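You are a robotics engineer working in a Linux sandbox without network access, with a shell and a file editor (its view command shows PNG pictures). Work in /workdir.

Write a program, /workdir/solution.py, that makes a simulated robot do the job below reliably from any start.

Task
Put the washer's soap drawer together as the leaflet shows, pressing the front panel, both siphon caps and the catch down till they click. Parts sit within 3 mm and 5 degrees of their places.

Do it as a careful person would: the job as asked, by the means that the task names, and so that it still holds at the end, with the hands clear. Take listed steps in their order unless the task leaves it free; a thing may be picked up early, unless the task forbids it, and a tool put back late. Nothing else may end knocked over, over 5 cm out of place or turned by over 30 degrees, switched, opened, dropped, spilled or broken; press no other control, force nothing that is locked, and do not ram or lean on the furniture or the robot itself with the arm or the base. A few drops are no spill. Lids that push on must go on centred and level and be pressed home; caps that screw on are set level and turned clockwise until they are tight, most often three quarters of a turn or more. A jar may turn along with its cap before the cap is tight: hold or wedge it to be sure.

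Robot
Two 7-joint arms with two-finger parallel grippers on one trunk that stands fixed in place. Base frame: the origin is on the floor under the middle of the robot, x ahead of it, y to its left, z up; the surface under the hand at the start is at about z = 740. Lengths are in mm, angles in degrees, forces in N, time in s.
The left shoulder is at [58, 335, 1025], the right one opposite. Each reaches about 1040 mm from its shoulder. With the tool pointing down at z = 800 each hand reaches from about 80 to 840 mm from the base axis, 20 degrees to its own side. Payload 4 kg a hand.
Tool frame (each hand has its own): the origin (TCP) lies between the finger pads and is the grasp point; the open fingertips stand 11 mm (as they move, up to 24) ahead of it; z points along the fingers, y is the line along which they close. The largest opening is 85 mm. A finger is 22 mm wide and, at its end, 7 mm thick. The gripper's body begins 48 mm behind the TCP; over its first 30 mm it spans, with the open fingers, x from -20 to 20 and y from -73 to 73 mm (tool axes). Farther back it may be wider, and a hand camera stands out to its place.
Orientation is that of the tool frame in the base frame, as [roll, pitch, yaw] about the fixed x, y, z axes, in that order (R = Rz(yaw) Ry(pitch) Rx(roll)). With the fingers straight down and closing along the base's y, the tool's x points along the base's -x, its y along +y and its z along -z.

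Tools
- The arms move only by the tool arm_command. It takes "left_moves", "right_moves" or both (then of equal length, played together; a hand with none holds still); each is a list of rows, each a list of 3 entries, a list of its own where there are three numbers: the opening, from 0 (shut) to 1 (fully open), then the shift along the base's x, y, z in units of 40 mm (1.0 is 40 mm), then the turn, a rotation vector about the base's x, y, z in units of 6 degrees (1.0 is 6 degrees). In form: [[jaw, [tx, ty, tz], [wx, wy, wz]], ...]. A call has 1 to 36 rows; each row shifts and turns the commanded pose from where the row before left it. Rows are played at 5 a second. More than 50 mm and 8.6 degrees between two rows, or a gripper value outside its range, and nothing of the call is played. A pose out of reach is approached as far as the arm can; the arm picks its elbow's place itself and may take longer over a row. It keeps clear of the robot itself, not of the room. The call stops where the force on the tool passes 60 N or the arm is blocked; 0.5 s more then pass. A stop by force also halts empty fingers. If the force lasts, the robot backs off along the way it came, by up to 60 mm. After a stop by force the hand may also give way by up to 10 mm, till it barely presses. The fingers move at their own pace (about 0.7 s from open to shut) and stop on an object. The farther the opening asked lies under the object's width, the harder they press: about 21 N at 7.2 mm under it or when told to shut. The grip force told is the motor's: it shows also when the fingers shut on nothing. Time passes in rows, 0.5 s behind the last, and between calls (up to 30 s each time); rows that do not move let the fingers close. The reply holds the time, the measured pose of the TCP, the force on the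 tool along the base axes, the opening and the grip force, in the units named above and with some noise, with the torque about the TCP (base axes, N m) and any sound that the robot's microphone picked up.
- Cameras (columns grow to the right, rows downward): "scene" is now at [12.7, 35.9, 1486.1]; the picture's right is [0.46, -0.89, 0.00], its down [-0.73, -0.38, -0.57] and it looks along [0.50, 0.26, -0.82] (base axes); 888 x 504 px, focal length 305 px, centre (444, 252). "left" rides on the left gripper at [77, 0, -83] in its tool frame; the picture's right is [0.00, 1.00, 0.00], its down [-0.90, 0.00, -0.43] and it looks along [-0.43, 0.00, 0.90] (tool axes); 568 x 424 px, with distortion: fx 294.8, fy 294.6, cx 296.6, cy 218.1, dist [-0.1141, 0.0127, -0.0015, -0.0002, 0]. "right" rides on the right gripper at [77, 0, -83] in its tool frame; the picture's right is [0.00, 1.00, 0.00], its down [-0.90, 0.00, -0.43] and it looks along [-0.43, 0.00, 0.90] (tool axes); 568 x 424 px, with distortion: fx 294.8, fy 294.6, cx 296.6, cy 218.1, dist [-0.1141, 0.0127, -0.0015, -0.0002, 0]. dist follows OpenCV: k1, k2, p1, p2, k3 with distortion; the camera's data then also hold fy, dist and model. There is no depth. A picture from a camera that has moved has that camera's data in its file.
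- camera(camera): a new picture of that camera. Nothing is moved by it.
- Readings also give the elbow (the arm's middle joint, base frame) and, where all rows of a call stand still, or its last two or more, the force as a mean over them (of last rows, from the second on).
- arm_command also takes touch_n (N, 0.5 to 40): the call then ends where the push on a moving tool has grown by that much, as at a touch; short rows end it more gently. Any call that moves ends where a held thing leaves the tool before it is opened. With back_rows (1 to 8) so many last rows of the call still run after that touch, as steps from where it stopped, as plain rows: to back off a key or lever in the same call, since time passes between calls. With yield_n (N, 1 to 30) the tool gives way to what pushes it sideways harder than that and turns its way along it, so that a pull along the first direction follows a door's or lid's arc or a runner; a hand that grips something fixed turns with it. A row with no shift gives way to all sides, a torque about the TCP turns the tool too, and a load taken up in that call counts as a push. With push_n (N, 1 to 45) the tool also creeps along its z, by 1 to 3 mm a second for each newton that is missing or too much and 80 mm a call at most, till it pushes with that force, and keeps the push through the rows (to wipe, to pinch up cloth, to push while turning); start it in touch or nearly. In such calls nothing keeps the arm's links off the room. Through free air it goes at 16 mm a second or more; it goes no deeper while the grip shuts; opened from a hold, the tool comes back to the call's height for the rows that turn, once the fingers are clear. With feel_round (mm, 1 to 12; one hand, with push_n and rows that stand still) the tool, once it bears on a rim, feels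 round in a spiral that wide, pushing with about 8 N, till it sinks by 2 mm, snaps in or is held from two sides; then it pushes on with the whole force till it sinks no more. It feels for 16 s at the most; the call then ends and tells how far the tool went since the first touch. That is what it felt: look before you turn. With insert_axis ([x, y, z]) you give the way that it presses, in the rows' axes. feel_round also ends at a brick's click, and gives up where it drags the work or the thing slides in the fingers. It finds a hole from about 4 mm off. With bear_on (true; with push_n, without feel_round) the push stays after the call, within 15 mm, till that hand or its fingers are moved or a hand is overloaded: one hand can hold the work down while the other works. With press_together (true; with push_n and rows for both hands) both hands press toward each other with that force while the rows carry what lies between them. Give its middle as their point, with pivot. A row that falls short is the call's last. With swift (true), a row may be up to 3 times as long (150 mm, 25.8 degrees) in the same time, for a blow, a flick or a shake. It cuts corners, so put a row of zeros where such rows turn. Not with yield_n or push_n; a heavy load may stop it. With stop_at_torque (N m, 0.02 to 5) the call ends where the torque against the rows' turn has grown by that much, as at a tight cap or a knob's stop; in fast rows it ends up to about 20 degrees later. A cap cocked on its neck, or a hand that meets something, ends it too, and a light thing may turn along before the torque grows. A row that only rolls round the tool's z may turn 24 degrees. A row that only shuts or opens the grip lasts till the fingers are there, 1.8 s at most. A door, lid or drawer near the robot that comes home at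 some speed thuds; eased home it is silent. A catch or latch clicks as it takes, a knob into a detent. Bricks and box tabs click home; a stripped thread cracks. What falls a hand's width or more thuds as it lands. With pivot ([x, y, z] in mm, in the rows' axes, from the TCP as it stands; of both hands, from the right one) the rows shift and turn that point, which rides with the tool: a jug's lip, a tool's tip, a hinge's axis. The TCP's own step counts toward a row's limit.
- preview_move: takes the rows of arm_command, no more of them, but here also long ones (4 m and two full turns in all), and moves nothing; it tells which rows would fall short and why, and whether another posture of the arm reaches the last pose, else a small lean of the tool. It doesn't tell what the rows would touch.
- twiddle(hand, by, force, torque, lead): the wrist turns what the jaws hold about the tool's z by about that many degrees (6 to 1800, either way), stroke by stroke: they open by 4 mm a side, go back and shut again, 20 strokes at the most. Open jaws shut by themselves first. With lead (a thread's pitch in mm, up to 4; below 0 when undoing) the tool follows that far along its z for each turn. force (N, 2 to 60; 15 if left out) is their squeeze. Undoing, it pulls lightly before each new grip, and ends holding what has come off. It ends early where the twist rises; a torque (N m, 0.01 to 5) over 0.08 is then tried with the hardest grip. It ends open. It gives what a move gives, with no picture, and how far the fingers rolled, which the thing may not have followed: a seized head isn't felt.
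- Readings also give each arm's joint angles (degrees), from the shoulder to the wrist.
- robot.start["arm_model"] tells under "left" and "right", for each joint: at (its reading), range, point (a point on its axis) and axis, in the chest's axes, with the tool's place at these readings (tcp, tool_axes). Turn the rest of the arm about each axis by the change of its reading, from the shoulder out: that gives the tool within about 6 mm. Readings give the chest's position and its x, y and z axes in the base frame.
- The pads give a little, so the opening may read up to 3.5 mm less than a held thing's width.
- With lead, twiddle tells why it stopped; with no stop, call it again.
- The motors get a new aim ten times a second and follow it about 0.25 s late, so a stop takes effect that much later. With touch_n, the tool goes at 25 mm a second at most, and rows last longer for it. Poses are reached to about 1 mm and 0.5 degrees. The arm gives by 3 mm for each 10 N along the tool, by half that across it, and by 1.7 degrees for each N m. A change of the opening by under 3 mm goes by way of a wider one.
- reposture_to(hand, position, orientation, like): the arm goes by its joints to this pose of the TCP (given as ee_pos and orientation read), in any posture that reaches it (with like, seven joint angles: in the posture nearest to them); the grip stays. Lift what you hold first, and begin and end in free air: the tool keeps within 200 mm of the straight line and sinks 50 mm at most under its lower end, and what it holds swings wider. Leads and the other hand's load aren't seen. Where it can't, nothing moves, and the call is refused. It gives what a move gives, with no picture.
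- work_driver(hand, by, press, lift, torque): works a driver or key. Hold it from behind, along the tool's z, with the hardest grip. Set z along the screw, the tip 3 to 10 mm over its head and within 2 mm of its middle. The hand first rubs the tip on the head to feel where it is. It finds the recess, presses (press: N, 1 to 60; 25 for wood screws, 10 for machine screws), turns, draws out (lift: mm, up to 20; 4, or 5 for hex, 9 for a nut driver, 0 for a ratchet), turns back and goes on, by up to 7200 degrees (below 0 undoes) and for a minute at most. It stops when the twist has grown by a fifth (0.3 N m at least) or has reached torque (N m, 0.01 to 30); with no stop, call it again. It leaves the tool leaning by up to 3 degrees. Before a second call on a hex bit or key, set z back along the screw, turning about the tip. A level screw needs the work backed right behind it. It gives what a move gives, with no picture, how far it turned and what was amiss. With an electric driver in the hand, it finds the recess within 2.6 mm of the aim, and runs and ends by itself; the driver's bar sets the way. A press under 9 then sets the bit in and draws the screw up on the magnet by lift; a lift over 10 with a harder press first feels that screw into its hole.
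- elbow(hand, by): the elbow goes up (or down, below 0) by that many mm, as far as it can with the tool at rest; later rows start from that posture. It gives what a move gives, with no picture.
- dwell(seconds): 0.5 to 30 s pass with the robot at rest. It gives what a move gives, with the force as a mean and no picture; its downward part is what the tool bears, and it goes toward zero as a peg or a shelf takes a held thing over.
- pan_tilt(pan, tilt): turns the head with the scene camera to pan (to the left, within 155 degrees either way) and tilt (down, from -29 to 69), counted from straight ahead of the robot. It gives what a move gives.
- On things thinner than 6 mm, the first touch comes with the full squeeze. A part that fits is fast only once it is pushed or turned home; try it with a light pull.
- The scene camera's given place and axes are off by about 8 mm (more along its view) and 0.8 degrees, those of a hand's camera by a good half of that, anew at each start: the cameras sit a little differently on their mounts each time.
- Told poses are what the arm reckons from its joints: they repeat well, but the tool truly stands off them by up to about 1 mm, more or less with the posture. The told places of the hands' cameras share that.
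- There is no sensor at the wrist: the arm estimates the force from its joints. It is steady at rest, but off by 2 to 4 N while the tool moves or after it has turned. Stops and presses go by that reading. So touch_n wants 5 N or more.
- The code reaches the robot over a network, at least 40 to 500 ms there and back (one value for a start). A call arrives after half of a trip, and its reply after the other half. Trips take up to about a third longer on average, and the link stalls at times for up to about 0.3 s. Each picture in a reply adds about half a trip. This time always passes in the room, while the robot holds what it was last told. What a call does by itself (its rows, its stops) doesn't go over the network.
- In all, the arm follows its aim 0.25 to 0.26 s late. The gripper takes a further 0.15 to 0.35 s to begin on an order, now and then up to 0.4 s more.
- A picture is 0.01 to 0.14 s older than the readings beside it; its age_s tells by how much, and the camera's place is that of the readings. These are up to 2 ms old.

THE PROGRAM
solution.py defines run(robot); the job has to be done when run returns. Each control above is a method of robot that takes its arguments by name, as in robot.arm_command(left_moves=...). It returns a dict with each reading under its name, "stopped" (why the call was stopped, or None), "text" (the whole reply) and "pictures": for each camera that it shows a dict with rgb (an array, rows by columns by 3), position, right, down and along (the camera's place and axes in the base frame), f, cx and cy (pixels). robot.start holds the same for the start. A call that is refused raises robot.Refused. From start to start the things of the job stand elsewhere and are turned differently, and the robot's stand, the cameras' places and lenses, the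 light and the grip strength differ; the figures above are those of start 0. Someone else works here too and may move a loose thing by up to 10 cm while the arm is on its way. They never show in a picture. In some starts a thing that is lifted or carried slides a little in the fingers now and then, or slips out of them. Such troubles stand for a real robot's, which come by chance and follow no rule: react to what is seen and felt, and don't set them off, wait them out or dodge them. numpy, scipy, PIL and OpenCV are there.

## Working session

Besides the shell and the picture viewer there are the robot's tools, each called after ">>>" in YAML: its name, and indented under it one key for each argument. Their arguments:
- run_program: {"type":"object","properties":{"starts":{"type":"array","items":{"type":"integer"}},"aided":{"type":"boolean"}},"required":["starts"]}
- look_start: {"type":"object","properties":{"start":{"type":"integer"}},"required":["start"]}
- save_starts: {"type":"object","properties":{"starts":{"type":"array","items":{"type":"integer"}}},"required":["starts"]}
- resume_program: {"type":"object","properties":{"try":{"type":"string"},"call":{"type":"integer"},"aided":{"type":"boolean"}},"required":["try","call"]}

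Start 0 reads:
t: 0.0
left_ee_pos: [520.9, 267.1, 1003.5]
left_orientation: [-180.0, 0.0, 180.0]
left_contact_force: [0.0, 0.0, 0.0]
left_moment: [0.0, 0.0, 0.0]
left_gripper_width: 85.1
left_gripper_force: 0.0
left_joint angles: [-21.3, 30.6, -47.1, 83.7, 22.7, 75.5, 152.6]
left_elbow: [252.8, 413.0, 1389.0]
right_ee_pos: [428.9, -164.1, 1064.6]
right_orientation: [-180.0, 0.0, -179.8]
right_contact_force: [0.0, 0.0, 0.0]
right_moment: [0.0, 0.0, 0.0]
right_gripper_width: 85.1
right_gripper_force: 0.1
right_joint angles: [-8.1, 18.1, -44.2, 86.8, 12.7, 80.2, 143.4]
right_elbow: [184.1, -355.1, 1426.0]
chest position: [-0.1, 0.1, 1024.7]
chest axes: [[1.0, 0.0, 0.0], [0.0, 1.0, 0.0], [0.0, 0.0, 1.0]]
head pan, tilt: [27.5, 55.5]
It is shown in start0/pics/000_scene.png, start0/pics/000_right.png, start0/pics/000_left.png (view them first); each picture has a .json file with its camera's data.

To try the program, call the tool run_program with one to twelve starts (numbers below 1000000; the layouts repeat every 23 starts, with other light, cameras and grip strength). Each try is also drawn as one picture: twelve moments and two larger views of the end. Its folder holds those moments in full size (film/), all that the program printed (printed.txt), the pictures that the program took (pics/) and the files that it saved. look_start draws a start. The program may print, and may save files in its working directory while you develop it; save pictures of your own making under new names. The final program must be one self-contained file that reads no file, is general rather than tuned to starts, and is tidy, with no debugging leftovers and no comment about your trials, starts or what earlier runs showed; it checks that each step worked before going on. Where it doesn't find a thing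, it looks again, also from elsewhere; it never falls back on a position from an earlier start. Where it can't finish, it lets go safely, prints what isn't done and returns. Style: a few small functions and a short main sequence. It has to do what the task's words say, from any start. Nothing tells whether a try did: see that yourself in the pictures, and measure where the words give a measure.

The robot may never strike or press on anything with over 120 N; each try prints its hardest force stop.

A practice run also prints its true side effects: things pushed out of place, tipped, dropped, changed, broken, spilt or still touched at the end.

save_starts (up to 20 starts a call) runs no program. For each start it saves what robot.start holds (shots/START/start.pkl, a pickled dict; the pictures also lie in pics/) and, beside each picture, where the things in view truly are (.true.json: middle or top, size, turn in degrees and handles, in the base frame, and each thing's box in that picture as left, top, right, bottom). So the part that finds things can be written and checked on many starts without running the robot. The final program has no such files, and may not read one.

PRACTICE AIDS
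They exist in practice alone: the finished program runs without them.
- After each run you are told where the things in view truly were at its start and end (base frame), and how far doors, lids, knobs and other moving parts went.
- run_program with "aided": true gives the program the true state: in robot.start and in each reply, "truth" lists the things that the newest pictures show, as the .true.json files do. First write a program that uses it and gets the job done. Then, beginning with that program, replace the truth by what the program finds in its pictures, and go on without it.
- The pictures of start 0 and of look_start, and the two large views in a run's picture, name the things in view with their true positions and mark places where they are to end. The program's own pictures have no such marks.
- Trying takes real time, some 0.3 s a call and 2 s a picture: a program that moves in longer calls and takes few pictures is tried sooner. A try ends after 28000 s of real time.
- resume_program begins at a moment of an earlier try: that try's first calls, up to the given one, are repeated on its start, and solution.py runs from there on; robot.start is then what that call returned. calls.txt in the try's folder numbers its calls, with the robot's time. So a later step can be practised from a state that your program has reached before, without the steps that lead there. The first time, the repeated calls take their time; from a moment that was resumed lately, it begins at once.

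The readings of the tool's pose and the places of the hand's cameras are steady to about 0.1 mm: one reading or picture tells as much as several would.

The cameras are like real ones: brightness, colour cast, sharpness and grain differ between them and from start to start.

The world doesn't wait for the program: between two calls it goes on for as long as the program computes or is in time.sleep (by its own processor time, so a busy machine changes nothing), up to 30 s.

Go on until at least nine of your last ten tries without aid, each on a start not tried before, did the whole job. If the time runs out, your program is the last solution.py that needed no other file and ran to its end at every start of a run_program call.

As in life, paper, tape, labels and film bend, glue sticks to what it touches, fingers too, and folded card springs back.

```bash
cd /workdir; ls -laR . | head -50; cat start0/pics/*.json; nproc; free -g
```

```text
.:
total 16
drwxr-xr-x  4 agent agent 4096 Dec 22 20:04 .
drwxr-xr-x 22 root  root  4096 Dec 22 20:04 ..
drwxr-xr-x  2 agent agent 4096 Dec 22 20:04 pics
drwxr-xr-x  3 agent agent 4096 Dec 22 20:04 start0

./pics:
total 8
drwxr-xr-x 2 agent agent 4096 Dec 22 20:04 .
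drwxr-xr-x 4 agent agent 4096 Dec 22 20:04 ..

./start0:
total 12
drwxr-xr-x 3 agent agent 4096 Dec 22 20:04 .
drwxr-xr-x 4 agent agent 4096 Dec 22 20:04 ..
drwxr-xr-x 2 agent agent 4096 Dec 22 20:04 pics

./start0/pics:
total 1336
drwxr-xr-x 2 agent agent   4096 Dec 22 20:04 .
drwxr-xr-x 3 agent agent   4096 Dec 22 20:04 ..
-rw-r--r-- 1 agent agent    273 Jan  1  1970 000_left.json
-rw-r--r-- 1 agent agent 302101 Jan  1  1970 000_left.png
-rw-r--r-- 1 agent agent    274 Jan  1  1970 000_right.json
-rw-r--r-- 1 agent agent 377190 Jan  1  1970 000_right.png
-rw-r--r-- 1 agent agent    193 Jan  1  1970 000_scene.json
-rw-r--r-- 1 agent agent 661607 Jan  1  1970 000_scene.png
{"position": [443.4, 266.6, 1086.5], "right": [0.0004, 1.0, 0.0008], "down": [0.9024, -0.0006, 0.4309], "along": [0.4309, 0.0005, -0.9024], "f": 294.8, "cx": 296.6, "cy": 218.1, "fy": 294.6, "dist": [-0.1141, 0.0127, -0.0015, -0.0002, 0], "model": "radial", "age_s": 0.048}{"position": [351.2, -165.1, 1148.0], "right": [-0.0026, 1.0, 0.0012], "down": [0.9021, 0.0018, 0.4315], "along": [0.4315, 0.0022, -0.9021], "f": 294.8, "cx": 296.6, "cy": 218.1, "fy": 294.6, "dist": [-0.1141, 0.0127, -0.0015, -0.0002, 0], "model": "radial", "age_s": 0.027}{"position": [12.7, 35.9, 1486.1], "right": [0.4624, -0.8867, 0.0], "down": [-0.731, -0.3812, -0.5659], "along": [0.5018, 0.2617, -0.8245], "f": 304.6, "cx": 444.0, "cy": 252.0, "age_s": 0.021}2
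               total        used        free      shared  buff/cache   available
Mem:               3           0           3           0           0           3
Swap:              0           0           0
```

View /workdir/start0/pics/000_scene.png

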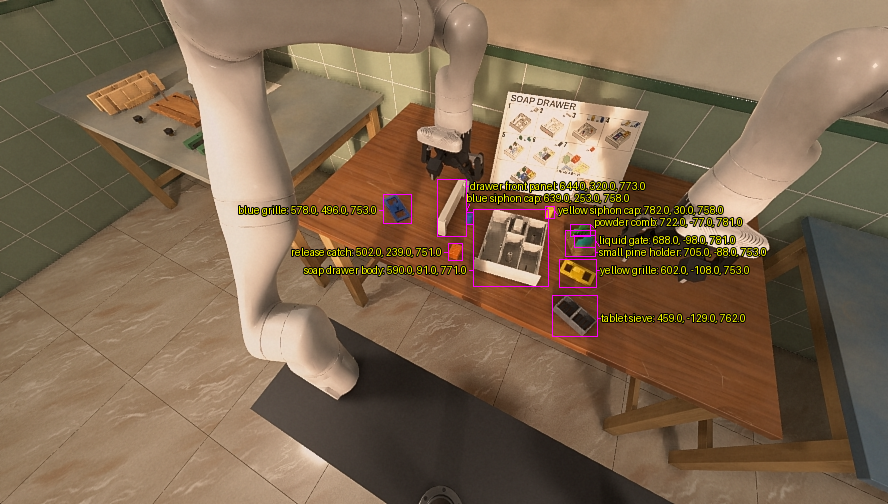

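View /workdir/start0/pics/000_right.png

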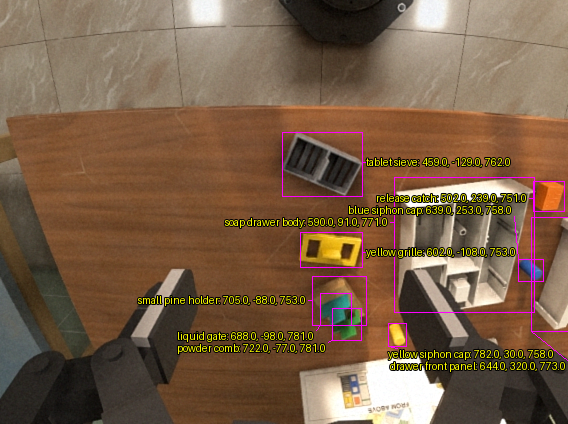

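View /workdir/start0/pics/000_left.png

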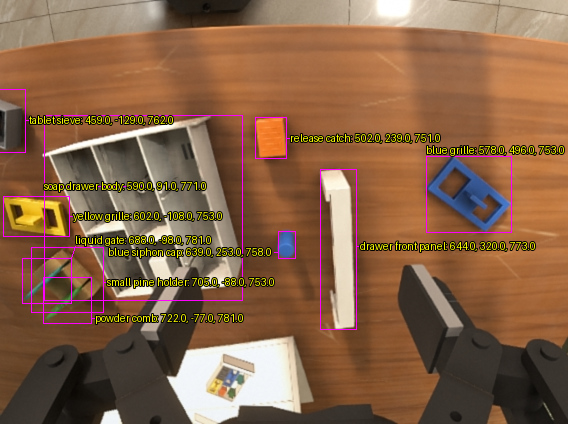

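>>> save_starts:
  starts: [0,1,2,3,4,5,6,7,8,9,10,11]

```text
shots/0: start.pkl, pics/000_scene.true.json, pics/000_right.true.json, pics/000_left.true.json
shots/1: start.pkl, pics/000_scene.true.json, pics/000_right.true.json, pics/000_left.true.json
shots/2: start.pkl, pics/000_scene.true.json, pics/000_right.true.json, pics/000_left.true.json
shots/3: start.pkl, pics/000_scene.true.json, pics/000_right.true.json, pics/000_left.true.json
shots/4: start.pkl, pics/000_scene.true.json, pics/000_right.true.json, pics/000_left.true.json
shots/5: start.pkl, pics/000_scene.true.json, pics/000_right.true.json, pics/000_left.true.json
shots/6: start.pkl, pics/000_scene.true.json, pics/000_right.true.json, pics/000_left.true.json
shots/7: start.pkl, pics/000_scene.true.json, pics/000_right.true.json, pics/000_left.true.json
shots/8: start.pkl, pics/000_scene.true.json, pics/000_right.true.json, pics/000_left.true.json
shots/9: start.pkl, pics/000_scene.true.json, pics/000_right.true.json, pics/000_left.true.json
shots/10: start.pkl, pics/000_scene.true.json, pics/000_right.true.json, pics/000_left.true.json
shots/11: start.pkl, pics/000_scene.true.json, pics/000_right.true.json, pics/000_left.true.json
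```

```bash
cd /workdir; ls -R shots | head -40; cat shots/0/pics/*scene*.true.json; python3 -c "
import pickle
d=pickle.load(open('shots/0/start.pkl','rb'))
for k,v in d.items():
    if k!='pictures': print(k, v)
print({k:{a:(b.shape if hasattr(b,'shape') else b) for a,b in v.items()} for k,v in d['pictures'].items()})
"; pip list 2>/dev/null
```

```text
shots:
0
1
10
11
2
3
4
5
6
7
8
9

shots/0:
pics
start.pkl

shots/0/pics:
000_left.json
000_left.png
000_left.true.json
000_right.json
000_right.png
000_right.true.json
000_scene.json
000_scene.png
000_scene.true.json

shots/1:
pics
start.pkl

shots/1/pics:
000_left.json
000_left.png
000_left.true.json
000_right.json
000_right.png
000_right.true.json
{"time_s": 0.0, "things": [{"name": "soap drawer body", "centre": [590.0, 91.0, 771.0], "size": [184.0, 200.0, 62.0], "yaw": -82.0, "tilt": 0, "foot_top_z": [740.0, 802.0], "box": [473, 209, 548, 286]}, {"name": "blue grille", "centre": [578.0, 496.0, 753.0], "size": [51.0, 117.0, 26.0], "yaw": 147.0, "tilt": 0, "foot_top_z": [740.0, 766.0], "box": [383, 194, 411, 223]}, {"name": "yellow grille", "centre": [602.0, -108.0, 753.0], "size": [51.0, 93.0, 26.0], "yaw": 173.0, "tilt": 0, "foot_top_z": [740.0, 766.0], "box": [559, 259, 596, 287]}, {"name": "tablet sieve", "centre": [459.0, -129.0, 762.0], "size": [51.0, 96.0, 44.0], "yaw": 157.0, "tilt": 0, "foot_top_z": [740.0, 784.0], "box": [552, 295, 597, 336]}, {"name": "liquid gate", "centre": [688.0, -98.0, 781.0], "size": [51.0, 4.0, 70.0], "yaw": -59.0, "tilt": 0, "foot_top_z": [746.0, 816.0], "box": [574, 235, 595, 247]}, {"name": "powder comb", "centre": [722.0, -77.0, 781.0], "size": [51.0, 4.0, 70.0], "yaw": -59.0, "tilt": 0, "foot_top_z": [746.0, 816.0], "box": [570, 224, 590, 236]}, {"name": "blue siphon cap", "centre":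 [639.0, 253.0, 758.0], "size": [21.0, 21.0, 36.0], "yaw": -55.0, "tilt": 0, "foot_top_z": [740.0, 776.0], "box": [466, 212, 473, 224]}, {"name": "yellow siphon cap", "centre": [782.0, 30.0, 758.0], "size": [21.0, 21.0, 36.0], "yaw": -157.0, "tilt": 0, "foot_top_z": [740.0, 776.0], "box": [545, 206, 554, 218]}, {"name": "release catch", "centre": [502.0, 239.0, 751.0], "size": [30.0, 40.0, 22.0], "yaw": -86.0, "tilt": 0, "foot_top_z": [740.0, 762.0], "box": [448, 243, 462, 260]}, {"name": "drawer front panel", "centre": [644.0, 320.0, 773.0], "size": [200.0, 26.0, 66.0], "yaw": -174.0, "tilt": 0, "foot_top_z": [740.0, 806.0], "box": [437, 179, 466, 236]}, {"name": "small pine holder", "centre": [705.0, -88.0, 753.0], "size": [80.0, 60.0, 26.0], "yaw": 31.0, "tilt": 0, "foot_top_z": [740.0, 766.0], "box": [565, 230, 595, 256]}]}stopped None
text t: 0.0
left_ee_pos: [520.9, 267.1, 1003.5]
left_orientation: [-180.0, 0.0, 180.0]
left_contact_force: [0.0, 0.0, 0.0]
left_moment: [0.0, 0.0, 0.0]
left_gripper_width: 85.1
left_gripper_force: 0.0
left_joint angles: [-21.3, 30.6, -47.1, 83.7, 22.7, 75.5, 152.6]
left_elbow: [252.8, 413.0, 1389.0]
right_ee_pos: [428.9, -164.1, 1064.6]
right_orientation: [-180.0, 0.0, -179.8]
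right_contact_force: [0.0, 0.0, 0.0]
right_moment: [0.0, 0.0, 0.0]
right_gripper_width: 85.1
right_gripper_force: 0.1
right_joint angles: [-8.1, 18.1, -44.2, 86.8, 12.7, 80.2, 143.4]
right_elbow: [184.1, -355.1, 1426.0]
chest position: [-0.1, 0.1, 1024.7]
chest axes: [[1.0, 0.0, 0.0], [0.0, 1.0, 0.0], [0.0, 0.0, 1.0]]
head pan, tilt: [27.5, 55.5]
t 0.0
left_ee_pos [520.9, 267.1, 1003.5]
left_orientation [-180.0, 0.0, 180.0]
left_contact_force [0.0, 0.0, 0.0]
left_moment [0.0, 0.0, 0.0]
left_gripper_width 85.1
left_gripper_force 0.0
left_joint angles [-21.3, 30.6, -47.1, 83.7, 22.7, 75.5, 152.6]
left_elbow [252.8, 413.0, 1389.0]
right_ee_pos [428.9, -164.1, 1064.6]
right_orientation [-180.0, 0.0, -179.8]
right_contact_force [0.0, 0.0, 0.0]
right_moment [0.0, 0.0, 0.0]
right_gripper_width 85.1
right_gripper_force 0.1
right_joint angles [-8.1, 18.1, -44.2, 86.8, 12.7, 80.2, 143.4]
right_elbow [184.1, -355.1, 1426.0]
chest position [-0.1, 0.1, 1024.7]
chest axes [[1.0, 0.0, 0.0], [0.0, 1.0, 0.0], [0.0, 0.0, 1.0]]
head pan, tilt [27.5, 55.5]
arm_model {'left': {'at': [-21.32, 30.64, -47.1, 83.7, 22.66, 75.51, 152.58], 'range': [[-175.0, 175.0], [-126.0, 126.0], [-175.0, 175.0], [2.0, 145.0], [-175.0, 175.0], [-117.0, 117.0], [-175.0, 175.0]], 'point': [[60.0, 330.0, -128.4], [58.0, 335.0, 0.0], [155.6, 379.9, 181.0], [253.3, 413.4, 364.4], [430.2, 314.9, 314.6], [521.1, 267.4, 288.1], [521.0, 267.2, 120.6]], 'axis': [[0.0, 0.0, -1.0], [-0.3635, 0.9316, 0.0], [0.4747, 0.1852, 0.8604], [0.3397, 0.8633, -0.3733], [0.8591, -0.4463, -0.2503], [0.4609, 0.8874, -0.0003], [-0.0002, -0.0002, -1.0]], 'slides': [False, False, False, False, False, False, False], 'tcp': [521.0, 267.2, -21.4], 'tool_axes': [[-1.0, 0.0005, 0.0002], [0.0005, 1.0, -0.0002], [-0.0002, -0.0002, -1.0]]}, 'right':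 {'at': [-8.14, 18.11, -44.17, 86.83, 12.72, 80.17, 143.38], 'range': [[-175.0, 175.0], [-126.0, 126.0], [-175.0, 175.0], [2.0, 145.0], [-175.0, 175.0], [-117.0, 117.0], [-175.0, 175.0]], 'point': [[60.0, -330.0, -128.4], [59.2, -335.3, 0.0], [123.1, -350.9, 200.0], [184.3, -355.0, 401.3], [345.2, -226.9, 367.2], [428.8, -164.3, 349.2], [428.8, -164.1, 181.8]], 'axis': [[0.0, 0.0, 1.0], [0.1416, 0.9899, 0.0], [-0.3077, 0.044, -0.9505], [-0.5541, 0.8038, 0.2166], [-0.7893, -0.59, 0.17], [-0.5987, 0.801, -0.0004], [-0.0008, -0.0001, 1.0]], 'slides': [False, False, False, False, False, False, False], 'tcp': [428.9, -164.1, 39.7], 'tool_axes': [[-1.0, -0.0028, -0.0008], [-0.0028, 1.0, 0.0001], [0.0008, 0.0001, -1.0]]}}
{'scene': {'position': (3,), 'right': (3,), 'down': (3,), 'along': (3,), 'f': 304.6, 'cx': 444.0, 'cy': 252.0, 'age_s': 0.021, 'rgb': (504, 888, 3)}, 'right': {'position': (3,), 'right': (3,), 'down': (3,), 'along': (3,), 'f': 294.8, 'cx': 296.6, 'cy': 218.1, 'fy': 294.6, 'dist': (5,), 'model': 'radial', 'age_s': 0.027, 'rgb': (424, 568, 3)}, 'left': {'position': (3,), 'right': (3,), 'down': (3,), 'along': (3,), 'f': 294.8, 'cx': 296.6, 'cy': 218.1, 'fy': 294.6, 'dist': (5,), 'model': 'radial', 'age_s': 0.048, 'rgb': (424, 568, 3)}}
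```

```bash
cd /workdir; python3 -c "
import sys,numpy,scipy,cv2,PIL
print(sys.version,numpy.__version__,scipy.__version__,cv2.__version__,PIL.__version__)
for m in ['numba','torch','sklearn','skimage','matplotlib']:
    try: __import__(m); print(m,'ok')
    except Exception as e: print(m,'no')
"; which gcc g++ cc; python3 - <<'E'
import json,pickle
for s in range(12):
    T={}
    for c in ['scene','left','right']:
        for t in json.load(open(f'shots/{s}/pics/000_{c}.true.json'))['things']: T[t['name']]=t
    d=pickle.load(open(f'shots/{s}/start.pkl','rb'))
    print('start',s,d['left_ee_pos'],d['right_ee_pos'],d['head pan, tilt'])
    for n,t in T.items(): print('   ',n,t['centre'],t['size'],t['yaw'],t['tilt'],t['foot_top_z'], {k:v for k,v in t.items() if k not in ('name','centre','size','yaw','tilt','foot_top_z','box')} or '')
E
```

```text
3.13.15 (main, Aug  5 2026, 12:25:43) [GCC 15.3.0] 2.3.5 1.16.1 4.12.0 12.3.0
numba no
torch no
sklearn no
skimage no
matplotlib no
start 0 [520.9, 267.1, 1003.5] [428.9, -164.1, 1064.6] [27.5, 55.5]
    soap drawer body [590.0, 91.0, 771.0] [184.0, 200.0, 62.0] -82.0 0 [740.0, 802.0] 
    blue grille [578.0, 496.0, 753.0] [51.0, 117.0, 26.0] 147.0 0 [740.0, 766.0] 
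    yellow grille [602.0, -108.0, 753.0] [51.0, 93.0, 26.0] 173.0 0 [740.0, 766.0] 
    tablet sieve [459.0, -129.0, 762.0] [51.0, 96.0, 44.0] 157.0 0 [740.0, 784.0] 
    liquid gate [688.0, -98.0, 781.0] [51.0, 4.0, 70.0] -59.0 0 [746.0, 816.0] 
    powder comb [722.0, -77.0, 781.0] [51.0, 4.0, 70.0] -59.0 0 [746.0, 816.0] 
    blue siphon cap [639.0, 253.0, 758.0] [21.0, 21.0, 36.0] -55.0 0 [740.0, 776.0] 
    yellow siphon cap [782.0, 30.0, 758.0] [21.0, 21.0, 36.0] -157.0 0 [740.0, 776.0] 
    release catch [502.0, 239.0, 751.0] [30.0, 40.0, 22.0] -86.0 0 [740.0, 762.0] 
    drawer front panel [644.0, 320.0, 773.0] [200.0, 26.0, 66.0] -174.0 0 [740.0, 806.0] 
    small pine holder [705.0, -88.0, 753.0] [80.0, 60.0, 26.0] 31.0 0 [740.0, 766.0] 
start 1 [469.8, 272.9, 1074.9] [518.9, -160.0, 1014.2] [12.8, 51.2]
    soap drawer body [697.0, 112.0, 771.0] [184.0, 200.0, 62.0] 170.0 0 [740.0, 802.0] 
    blue grille [526.0, 209.0, 753.0] [51.0, 117.0, 26.0] 161.0 0 [740.0, 766.0] 
    yellow grille [521.0, -55.0, 753.0] [51.0, 93.0, 26.0] -30.0 0 [740.0, 766.0] 
    tablet sieve [523.0, -166.0, 762.0] [51.0, 96.0, 44.0] 107.0 0 [740.0, 784.0] 
    liquid gate [672.0, -154.0, 781.0] [51.0, 4.0, 70.0] -100.0 0 [746.0, 816.0] 
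    powder comb [712.0, -160.0, 781.0] [51.0, 4.0, 70.0] -100.0 0 [746.0, 816.0] 
    blue siphon cap [769.0, 295.0, 758.0] [21.0, 21.0, 36.0] -82.0 0 [740.0, 776.0] 
    yellow siphon cap [817.0, -41.0, 758.0] [21.0, 21.0, 36.0] -80.0 0 [740.0, 776.0] 
    release catch [633.0, 265.0, 751.0] [30.0, 40.0, 22.0] 103.0 0 [740.0, 762.0] 
    drawer front panel [653.0, 405.0, 773.0] [200.0, 26.0, 66.0] -39.0 0 [740.0, 806.0] 
    small pine holder [692.0, -157.0, 753.0] [80.0, 60.0, 26.0] -10.0 0 [740.0, 766.0] which: no gcc in (/usr/local/sbin:/usr/local/bin:/usr/sbin:/usr/bin:/sbin:/bin)
which: no g++ in (/usr/local/sbin:/usr/local/bin:/usr/sbin:/usr/bin:/sbin:/bin)
which: no cc in (/usr/local/sbin:/usr/local/bin:/usr/sbin:/usr/bin:/sbin:/bin)
Traceback (most recent call last):
  File "<stdin>", line 7, in <module>
KeyError: 'head pan, tilt'
```

>>> save_starts:
  starts: [12,13,14,15,16,17,18,19,20,21,22,23,24,25]

```text
shots/12: start.pkl, pics/000_scene.true.json, pics/000_right.true.json, pics/000_left.true.json
shots/13: start.pkl, pics/000_scene.true.json, pics/000_right.true.json, pics/000_left.true.json
shots/14: start.pkl, pics/000_scene.true.json, pics/000_right.true.json, pics/000_left.true.json
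shots/15: start.pkl, pics/000_scene.true.json, pics/000_right.true.json, pics/000_left.true.json
shots/16: start.pkl, pics/000_scene.true.json, pics/000_right.true.json, pics/000_left.true.json
shots/17: start.pkl, pics/000_scene.true.json, pics/000_right.true.json, pics/000_left.true.json
shots/18: start.pkl, pics/000_scene.true.json, pics/000_right.true.json, pics/000_left.true.json
shots/19: start.pkl, pics/000_scene.true.json, pics/000_right.true.json, pics/000_left.true.json
shots/20: start.pkl, pics/000_scene.true.json, pics/000_right.true.json, pics/000_left.true.json
shots/21: start.pkl, pics/000_scene.true.json, pics/000_right.true.json, pics/000_left.true.json
shots/22: start.pkl, pics/000_scene.true.json, pics/000_right.true.json, pics/000_left.true.json
shots/23: start.pkl, pics/000_scene.true.json, pics/000_right.true.json, pics/000_left.true.json
shots/24: start.pkl, pics/000_scene.true.json, pics/000_right.true.json, pics/000_left.true.json
shots/25: start.pkl, pics/000_scene.true.json, pics/000_right.true.json, pics/000_left.true.json
```

```bash
cd /workdir; python3 - <<'E'
import json,pickle
for s in range(26):
    T={}
    for c in ['scene','left','right']:
        for t in json.load(open(f'shots/{s}/pics/000_{c}.true.json'))['things']: T[t['name']]=t
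    d=pickle.load(open(f'shots/{s}/start.pkl','rb'))
    p=d['pictures']['scene']
    print('start',s,d['left_ee_pos'],d['right_ee_pos'],d.get('head pan, tilt'),p['position'],p['f'],d['pictures']['left']['f'], d['chest position'])
    print('   ',' | '.join(f"{n.split()[0][:3]}{n.split()[-1][:4]} {int(t['centre'][0])},{int(t['centre'][1])},{int(t['foot_top_z'][0])} {int(t['yaw'])}" + (f" tilt{t['tilt']}" if t['tilt'] else '') for n,t in T.items()))
    print('   ',[tuple(int(x) for x in t['size']) for n,t in T.items()])
E
```

```text
start 0 [520.9, 267.1, 1003.5] [428.9, -164.1, 1064.6] [27.5, 55.5] [  12.7   35.9 1486.1] 304.6 294.8 [-0.1, 0.1, 1024.7]
    soabody 590,91,740 -82 | blugril 578,496,740 147 | yelgril 602,-108,740 173 | tabsiev 459,-129,740 157 | liqgate 688,-98,746 -59 | powcomb 722,-77,746 -59 | blucap 639,253,740 -55 | yelcap 782,30,740 -157 | relcatc 502,239,740 -86 | drapane 644,320,740 -174 | smahold 705,-88,740 31
    [(184, 200, 62), (51, 117, 26), (51, 93, 26), (51, 96, 44), (51, 4, 70), (51, 4, 70), (21, 21, 36), (21, 21, 36), (30, 40, 22), (200, 26, 66), (80, 60, 26)]
start 1 [469.8, 272.9, 1074.9] [518.9, -160.0, 1014.2] [12.8, 51.2] [  24.4   18.3 1492.1] 325.8 294.8 [0.1, 0.1, 1024.8]
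    soabody 697,112,740 170 | blugril 526,209,740 161 | yelgril 521,-55,740 -30 | tabsiev 523,-166,740 107 | liqgate 672,-154,746 -100 | powcomb 712,-160,746 -100 | blucap 769,295,740 -82 | yelcap 817,-41,740 -80 | relcatc 633,265,740 103 | drapane 653,405,740 -39 | smahold 692,-157,740 -10
    [(184, 200, 62), (51, 117, 26), (51, 93, 26), (51, 96, 44), (51, 4, 70), (51, 4, 70), (21, 21, 36), (21, 21, 36), (30, 40, 22), (200, 26, 66), (80, 60, 26)]
start 2 [480.8, 254.1, 1044.2] [430.8, -161.8, 1069.1] None [ -683.4 -1367.1  1804.6] 692.4 294.8 [-0.1, -0.0, 1024.7]
    soabody 667,112,740 -12 | blugril 468,175,740 -27 | yelgril 760,-310,740 93 | tabsiev 471,-73,740 -13 | liqgate 569,-134,746 -92 | powcomb 609,-135,746 -92 | blucap 787,281,740 -64 | yelcap 709,-47,740 33 | relcatc 449,323,740 -86 | drapane 571,379,740 -43 | smahold 589,-135,740 -2
    [(184, 200, 62), (51, 117, 26), (51, 93, 26), (51, 96, 44), (51, 4, 70), (51, 4, 70), (21, 21, 36), (21, 21, 36), (30, 40, 22), (200, 26, 66), (80, 60, 26)]
start 3 [464.7, 282.1, 1033.4] [435.9, -146.6, 1063.4] [-3.1, 60.9] [  14.6   -3.9 1479.1] 404.4 294.8 [0.3, -0.0, 1024.8]
    soabody 627,33,740 96 | blugril 517,193,740 -83 | yelgril 445,-37,740 68 | tabsiev 524,-289,740 -106 | liqgate 627,-221,746 -102 | powcomb 667,-229,746 -102 | blucap 719,246,740 -70 | yelcap 582,-115,740 155 | relcatc 404,280,740 -103 | drapane 542,368,740 27 | smahold 647,-225,740 -12
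    [(184, 200, 62), (51, 117, 26), (51, 93, 26), (51, 96, 44), (51, 4, 70), (51, 4, 70), (21, 21, 36), (21, 21, 36), (30, 40, 22), (200, 26, 66), (80, 60, 26)]
start 4 [542.8, 311.8, 1014.3] [521.4, -153.2, 1014.2] [7.5, 51.3] [  25.7   10.7 1492.1] 379.8 294.8 [-0.0, 0.1, 1024.7]
    soabody 605,168,740 180 | blugril 465,111,740 -4 | yelgril 713,-226,740 68 | tabsiev 550,-182,740 -98 | liqgate 578,-75,746 -115 | powcomb 615,-92,746 -115 | blucap 654,312,740 -104 | yelcap 755,-14,740 -168 | relcatc 471,237,740 -125 | drapane 657,409,740 3 | smahold 596,-83,740 -25
    [(184, 200, 62), (51, 117, 26), (51, 93, 26), (51, 96, 44), (51, 4, 70), (51, 4, 70), (21, 21, 36), (21, 21, 36), (30, 40, 22), (200, 26, 66), (80, 60, 26)]
start 5 [470.3, 272.7, 1050.0] [452.3, -82.6, 1047.4] [6.1, 50.0] [  27.3    8.9 1493.9] 340.9 294.8 [-0.1, -0.1, 1024.8]
    soabody 679,108,740 -91 | blugril 831,289,740 -177 | yelgril 503,84,740 8 | tabsiev 631,-312,740 143 | liqgate 756,-173,746 -105 | powcomb 795,-184,746 -105 | blucap 723,256,740 -81 | yelcap 826,78,740 -6 | relcatc 604,304,740 81 | drapane 592,381,740 10 | smahold 775,-178,740 -15
    [(184, 200, 62), (51, 117, 26), (51, 93, 26), (51, 96, 44), (51, 4, 70), (51, 4, 70), (21, 21, 36), (21, 21, 36), (30, 40, 22), (200, 26, 66), (80, 60, 26)]
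start 6 [405.9, 215.7, 1083.5] [439.3, -134.7, 1098.8] [2.1, 47.5] [  30.3    3.2 1497.6] 367.4 294.8 [-0.0, 0.0, 1024.8]
    soabody 639,-5,740 177 | blugril 658,174,740 -79 | yelgril 966,-155,740 133 | tabsiev 650,-280,740 138 | liqgate 672,-164,746 -103 | powcomb 711,-173,746 -103 | blucap 705,260,740 -86 | yelcap 769,-29,740 -76 | relcatc 527,222,740 -66 | drapane 635,351,740 -6 | smahold 692,-169,740 -13
    [(184, 200, 62), (51, 117, 26), (51, 93, 26), (51, 96, 44), (51, 4, 70), (51, 4, 70), (21, 21, 36), (21, 21, 36), (30, 40, 22), (200, 26, 66), (80, 60, 26)]
start 7 [489.0, 237.0, 1016.9] [449.7, -99.6, 1092.0] [3.1, 50.1] [  27.5    4.5 1493.8] 337.8 294.8 [0.2, 0.1, 1024.8]
    soabody 716,71,740 -100 | blugril 587,274,740 -7 | yelgril 531,-5,740 83 | tabsiev 529,141,740 91 | liqgate 680,-249,746 -69 | powcomb 717,-234,746 -69 | blucap 719,256,740 -68 | yelcap 662,-102,740 96 | relcatc 503,247,740 -65 | drapane 690,368,740 1 | smahold 699,-242,740 21
    [(184, 200, 62), (51, 117, 26), (51, 93, 26), (51, 96, 44), (51, 4, 70), (51, 4, 70), (21, 21, 36), (21, 21, 36), (30, 40, 22), (200, 26, 66), (80, 60, 26)]
start 8 [499.3, 331.7, 1014.5] [453.4, -73.3, 1085.4] [23.2, 60.3] [   9.7   28.2 1480. ] 415.4 294.8 [0.1, -0.0, 1024.8]
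    soabody 707,103,740 92 | blugril 509,136,740 20 | yelgril 494,-94,740 -110 | tabsiev 798,-184,740 141 | liqgate 618,-79,746 -96 | powcomb 657,-83,746 -96 | blucap 741,250,740 29 | yelcap 793,-35,740 -79 | relcatc 532,276,740 -80 | drapane 554,388,740 153 | smahold 638,-81,740 -6
    [(184, 200, 62), (51, 117, 26), (51, 93, 26), (51, 96, 44), (51, 4, 70), (51, 4, 70), (21, 21, 36), (21, 21, 36), (30, 40, 22), (200, 26, 66), (80, 60, 26)]
start 9 [523.4, 143.8, 997.7] [470.7, -271.8, 1063.9] [-2.5, 48.6] [  29.2   -3.7 1496. ] 324.2 294.8 [0.1, 0.1, 1024.6]
    soabody 678,-45,740 -88 | blugril 516,16,740 -7 | yelgril 524,-282,740 -126 | tabsiev 651,-271,740 46 | liqgate 813,-338,746 -67 | powcomb 850,-323,746 -67 | blucap 744,103,740 -102 | yelcap 702,-171,740 180 | relcatc 628,153,740 52 | drapane 747,256,740 62
    [(184, 200, 62), (51, 117, 26), (51, 93, 26), (51, 96, 44), (51, 4, 70), (51, 4, 70), (21, 21, 36), (21, 21, 36), (30, 40, 22), (200, 26, 66)]
start 10 [518.3, 165.0, 1036.5] [474.4, -264.3, 1089.4] [-0.2, 49.5] [ 2.8300e+01 -3.0000e-01  1.4946e+03] 414.4 294.8 [-0.1, 0.0, 1024.8]
    soabody 678,18,740 15 | blugril 507,75,740 -171 | yelgril 599,-380,740 79 | tabsiev 524,-257,740 -18 | liqgate 799,-255,746 -78 | powcomb 839,-247,746 -78 | blucap 681,179,740 -110 | yelcap 605,-162,740 -119 | relcatc 544,184,740 -156 | drapane 611,333,740 37
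    [(184, 200, 62), (51, 117, 26), (51, 93, 26), (51, 96, 44), (51, 4, 70), (51, 4, 70), (21, 21, 36), (21, 21, 36), (30, 40, 22), (200, 26, 66)]
start 11 [425.5, 175.2, 1077.0] [490.2, -235.4, 1011.8] [1.0, 54.3] [2.2900e+01 1.4000e+00 1.4878e+03] 312.0 294.8 [0.1, 0.1, 1024.9]
    soabody 489,-2,740 -173 | blugril 713,-39,740 169 | yelgril 645,-202,740 -112 | tabsiev 580,-311,740 -95 | liqgate 720,-305,746 -98 | powcomb 760,-310,746 -98 | blucap 729,180,740 -61 | yelcap 737,-222,740 -167 | relcatc 502,175,740 33 | drapane 653,173,740 -98 | smahold 740,-308,740 -8
    [(184, 200, 62), (51, 117, 26), (51, 93, 26), (51, 96, 44), (51, 4, 70), (51, 4, 70), (21, 21, 36), (21, 21, 36), (30, 40, 22), (200, 26, 66), (80, 60, 26)]
start 12 [519.0, 159.4, 996.2] [470.5, -272.4, 1076.8] [4.0, 50.6] [  26.9    5.8 1493. ] 328.3 294.8 [-0.1, -0.2, 1024.6]
    soabody 687,-17,740 177 | blugril 583,166,740 -169 | yelgril 528,-281,740 168 | tabsiev 526,-99,740 -18 | liqgate 715,-232,746 -103 | powcomb 754,-241,746 -103 | blucap 704,172,740 -86 | yelcap 659,-192,740 -109 | relcatc 475,74,740 4 | drapane 601,313,740 163 | smahold 734,-236,740 -13
    [(184, 200, 62), (51, 117, 26), (51, 93, 26), (51, 96, 44), (51, 4, 70), (51, 4, 70), (21, 21, 36), (21, 21, 36), (30, 40, 22), (200, 26, 66), (80, 60, 26)]
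start 13 [483.3, 249.0, 1048.9] [485.8, -243.5, 1002.3] [1.9, 49.5] [  28.2    2.8 1494.6] 331.8 294.8 [0.1, 0.1, 1024.8]
    soabody 650,19,740 -3 | blugril 651,211,740 -46 | yelgril 533,-227,740 163 | tabsiev 506,38,740 1 | liqgate 825,-245,746 -71 | powcomb 863,-232,746 -71 | blucap 769,192,740 -87 | yelcap 731,-178,740 -124 | relcatc 486,152,740 -110 | drapane 645,334,740 1 | smahold 844,-238,740 19
    [(184, 200, 62), (51, 117, 26), (51, 93, 26), (51, 96, 44), (51, 4, 70), (51, 4, 70), (21, 21, 36), (21, 21, 36), (30, 40, 22), (200, 26, 66), (80, 60, 26)]
start 14 [444.2, 117.6, 1035.7] [490.5, -234.2, 1062.4] [-9.0, 55.1] [  21.   -12.2 1486.8] 310.8 294.8 [-0.2, 0.0, 1024.9]
    soabody 587,-27,740 -178 | blugril 406,-1,740 58 | yelgril 551,-227,740 -49 | tabsiev 517,-400,740 170 | liqgate 652,-317,746 -116 | powcomb 687,-335,746 -116 | blucap 597,108,740 -26 | yelcap 643,-236,740 106 | relcatc 442,115,740 -107 | drapane 570,258,740 -161 | smahold 670,-326,740 -26
    [(184, 200, 62), (51, 117, 26), (51, 93, 26), (51, 96, 44), (51, 4, 70), (51, 4, 70), (21, 21, 36), (21, 21, 36), (30, 40, 22), (200, 26, 66), (80, 60, 26)]
start 15 [512.9, 180.1, 1005.4] [503.7, -203.3, 1049.9] [-6.9, 54.0] [  22.7   -9.6 1488.2] 407.1 294.8 [-0.1, 0.1, 1024.8]
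    soabody 649,0,740 89 | blugril 443,65,740 -175 | yelgril 448,-99,740 15 | tabsiev 477,-323,740 -67 | liqgate 531,-193,746 -93 | powcomb 571,-195,746 -93 | blucap 708,163,740 73 | yelcap 646,-133,740 -75 | relcatc 567,176,740 -13 | drapane 620,300,740 -12 | smahold 551,-194,740 -3
    [(184, 200, 62), (51, 117, 26), (51, 93, 26), (51, 96, 44), (51, 4, 70), (51, 4, 70), (21, 21, 36), (21, 21, 36), (30, 40, 22), (200, 26, 66), (80, 60, 26)]
start 16 [496.2, 221.7, 1050.3] [435.2, -148.4, 1047.3] [3.0, 51.9] [  25.5    4.3 1491.1] 353.1 294.8 [0.0, 0.0, 1024.7]
    soabody 652,47,740 -6 | blugril 525,297,740 -72 | yelgril 626,-120,740 105 | tabsiev 498,-103,740 10 | liqgate 587,-234,746 -102 | powcomb 627,-242,746 -102 | blucap 807,137,740 -130 | yelcap 755,-110,740 -95 | relcatc 457,114,740 -86 | drapane 692,351,740 -112 | smahold 607,-238,740 -12
    [(184, 200, 62), (51, 117, 26), (51, 93, 26), (51, 96, 44), (51, 4, 70), (51, 4, 70), (21, 21, 36), (21, 21, 36), (30, 40, 22), (200, 26, 66), (80, 60, 26)]
start 17 [421.6, 182.9, 1065.6] [443.2, -124.8, 1055.7] None [ -162.8 -1912.9  1711.3] 692.4 294.8 [0.1, -0.1, 1024.6]
    soabody 606,32,740 174 | blugril 418,67,740 -137 | yelgril 420,-60,740 -57 | tabsiev 577,-217,740 -133 | liqgate 704,-287,746 -94 | powcomb 744,-289,746 -94 | blucap 704,198,740 -93 | yelcap 650,-106,740 -110 | relcatc 400,194,740 -125 | drapane 568,283,740 9 | smahold 724,-288,740 -4
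    [(184, 200, 62), (51, 117, 26), (51, 93, 26), (51, 96, 44), (51, 4, 70), (51, 4, 70), (21, 21, 36), (21, 21, 36), (30, 40, 22), (200, 26, 66), (80, 60, 26)]
start 18 [464.0, 282.9, 1057.2] [511.6, -184.1, 1013.9] [12.1, 44.7] [  31.1   18.6 1502. ] 389.9 294.8 [-0.1, 0.2, 1024.7]
    soabody 690,100,740 84 | blugril 477,153,740 -99 | yelgril 610,-77,740 -161 | tabsiev 561,-305,740 -107 | liqgate 651,-197,746 -118 | powcomb 686,-216,746 -118 | blucap 607,257,740 -120 | yelcap 732,-47,740 128 | relcatc 536,229,740 49 | drapane 685,376,740 -7 | smahold 668,-206,740 -28
    [(184, 200, 62), (51, 117, 26), (51, 93, 26), (51, 96, 44), (51, 4, 70), (51, 4, 70), (21, 21, 36), (21, 21, 36), (30, 40, 22), (200, 26, 66), (80, 60, 26)]
start 19 [507.7, 411.7, 1002.1] [444.5, -117.2, 1090.2] None [   64.6 -1743.9  2338.3] 692.4 294.8 [-0.0, -0.1, 1024.9]
    soabody 693,129,740 171 | blugril 534,246,740 10 | yelgril 491,50,740 -150 | tabsiev 596,-95,740 -95 | liqgate 753,-143,746 -117 | powcomb 789,-161,746 -117 | blucap 690,290,740 -62 | yelcap 722,-21,740 -96 | relcatc 438,263,740 -31 | drapane 648,427,740 4
    [(184, 200, 62), (51, 117, 26), (51, 93, 26), (51, 96, 44), (51, 4, 70), (51, 4, 70), (21, 21, 36), (21, 21, 36), (30, 40, 22), (200, 26, 66)]
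start 20 [535.2, 327.6, 991.6] [505.9, -197.0, 993.5] [24.5, 46.3] [  23.6   36.3 1499.4] 339.3 294.8 [0.0, 0.0, 1024.8]
    soabody 653,131,740 -94 | blugril 474,76,740 156 | yelgril 492,-128,740 -121 | tabsiev 653,-40,740 -8 | liqgate 601,-207,746 -72 | powcomb 639,-195,746 -72 | blucap 705,260,740 -92 | yelcap 743,5,740 -7 | relcatc 447,266,740 -17 | drapane 614,344,740 -19 | smahold 620,-201,740 18
    [(184, 200, 62), (51, 117, 26), (51, 93, 26), (51, 96, 44), (51, 4, 70), (51, 4, 70), (21, 21, 36), (21, 21, 36), (30, 40, 22), (200, 26, 66), (80, 60, 26)]
start 21 [529.3, 122.6, 1000.2] [473.3, -268.4, 1026.2] [-6.3, 51.5] [  25.5   -9.1 1491.7] 373.5 294.8 [-0.1, -0.1, 1024.7]
    soabody 664,-86,740 25 | blugril 478,0,740 -176 | yelgril 479,-265,740 12 | tabsiev 801,-426,740 45 | liqgate 658,-335,746 -76 | powcomb 696,-326,746 -76 | blucap 694,172,740 -88 | yelcap 743,-259,740 99 | relcatc 429,99,740 -75 | drapane 552,211,740 157 | smahold 677,-331,740 14
    [(184, 200, 62), (51, 117, 26), (51, 93, 26), (51, 96, 44), (51, 4, 70), (51, 4, 70), (21, 21, 36), (21, 21, 36), (30, 40, 22), (200, 26, 66), (80, 60, 26)]
start 22 [440.1, 133.3, 1096.3] [491.8, -231.4, 1010.0] [2.3, 52.3] [  25.1    3.3 1490.5] 386.7 294.8 [-0.1, -0.0, 1024.8]
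    soabody 666,-10,740 -17 | blugril 527,385,740 148 | yelgril 471,-168,740 -143 | tabsiev 480,-324,740 81 | liqgate 722,-300,746 -126 | powcomb 754,-324,746 -126 | blucap 717,169,740 172 | yelcap 694,-211,740 -127 | relcatc 474,213,740 -118 | drapane 686,243,740 15 | smahold 738,-312,740 -36
    [(184, 200, 62), (51, 117, 26), (51, 93, 26), (51, 96, 44), (51, 4, 70), (51, 4, 70), (21, 21, 36), (21, 21, 36), (30, 40, 22), (200, 26, 66), (80, 60, 26)]
start 23 [472.8, 332.4, 1004.1] [442.0, -127.4, 1061.3] [22.9, 55.0] [  15.9   30.4 1486.8] 383.9 294.8 [0.1, -0.2, 1024.9]
    soabody 590,91,740 -82 | blugril 579,496,740 147 | yelgril 602,-108,740 173 | tabsiev 459,-129,740 157 | liqgate 688,-98,746 -59 | powcomb 722,-77,746 -59 | blucap 639,253,740 -55 | yelcap 782,29,740 -157 | relcatc 502,239,740 -86 | drapane 644,319,740 -174 | smahold 705,-88,740 31
    [(184, 200, 62), (51, 117, 26), (51, 93, 26), (51, 96, 44), (51, 4, 70), (51, 4, 70), (21, 21, 36), (21, 21, 36), (30, 40, 22), (200, 26, 66), (80, 60, 26)]
start 24 [482.2, 251.2, 1055.7] [447.0, -604.6, 1047.3] [6.8, 44.5] [  32.6   10.5 1502.2] 381.7 294.8 [-0.2, -0.1, 1025.0]
    soabody 697,112,740 170 | blugril 526,209,740 161 | yelgril 521,-55,740 -30 | tabsiev 523,-166,740 107 | liqgate 672,-154,746 -100 | powcomb 712,-160,746 -100 | blucap 769,295,740 -82 | yelcap 817,-41,740 -80 | relcatc 633,265,740 103 | drapane 653,405,740 -39
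    [(184, 200, 62), (51, 117, 26), (51, 93, 26), (51, 96, 44), (51, 4, 70), (51, 4, 70), (21, 21, 36), (21, 21, 36), (30, 40, 22), (200, 26, 66)]
start 25 [451.7, 302.6, 1061.4] [524.8, -140.3, 1012.9] [8.8, 52.3] [  24.3   12.4 1490.6] 377.9 294.8 [0.1, 0.0, 1024.7]
    soabody 667,112,740 -12 | blugril 468,175,740 -27 | yelgril 760,-310,740 93 | tabsiev 471,-73,740 -13 | liqgate 569,-134,746 -92 | powcomb 609,-135,746 -92 | blucap 787,281,740 -64 | yelcap 709,-47,740 33 | relcatc 449,323,740 -86 | drapane 571,379,740 -43 | smahold 589,-135,740 -2
    [(184, 200, 62), (51, 117, 26), (51, 93, 26), (51, 96, 44), (51, 4, 70), (51, 4, 70), (21, 21, 36), (21, 21, 36), (30, 40, 22), (200, 26, 66), (80, 60, 26)]
```

```bash
cd /workdir; mkdir -p v; cat > mont.py <<'E'
import cv2,numpy as np,sys
def mont(ims,cols,out,scale=1.0):
    ims=[cv2.resize(i,None,fx=scale,fy=scale,interpolation=cv2.INTER_CUBIC if scale>1 else cv2.INTER_AREA) if scale!=1 else i for i in ims]
    h=max(i.shape[0] for i in ims);w=max(i.shape[1] for i in ims)
    rows=(len(ims)+cols-1)//cols
    M=np.zeros((rows*h,cols*w,3),np.uint8)
    for k,i in enumerate(ims): M[k//cols*h:k//cols*h+i.shape[0],k%cols*w:k%cols*w+i.shape[1]]=i
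    cv2.imwrite(out,M)
if __name__=='__main__':
    mont([cv2.imread(f) for f in sys.argv[4:]],int(sys.argv[2]),sys.argv[1],float(sys.argv[3]))
E
python3 mont.py v/a.png 2 1 shots/{1,2,3,8,17,19}/pics/000_scene.png; python3 mont.py v/b.png 3 1 shots/{1,2,3,4,5,6,7,8,9}/pics/000_left.png
```

```text
(no output)
```

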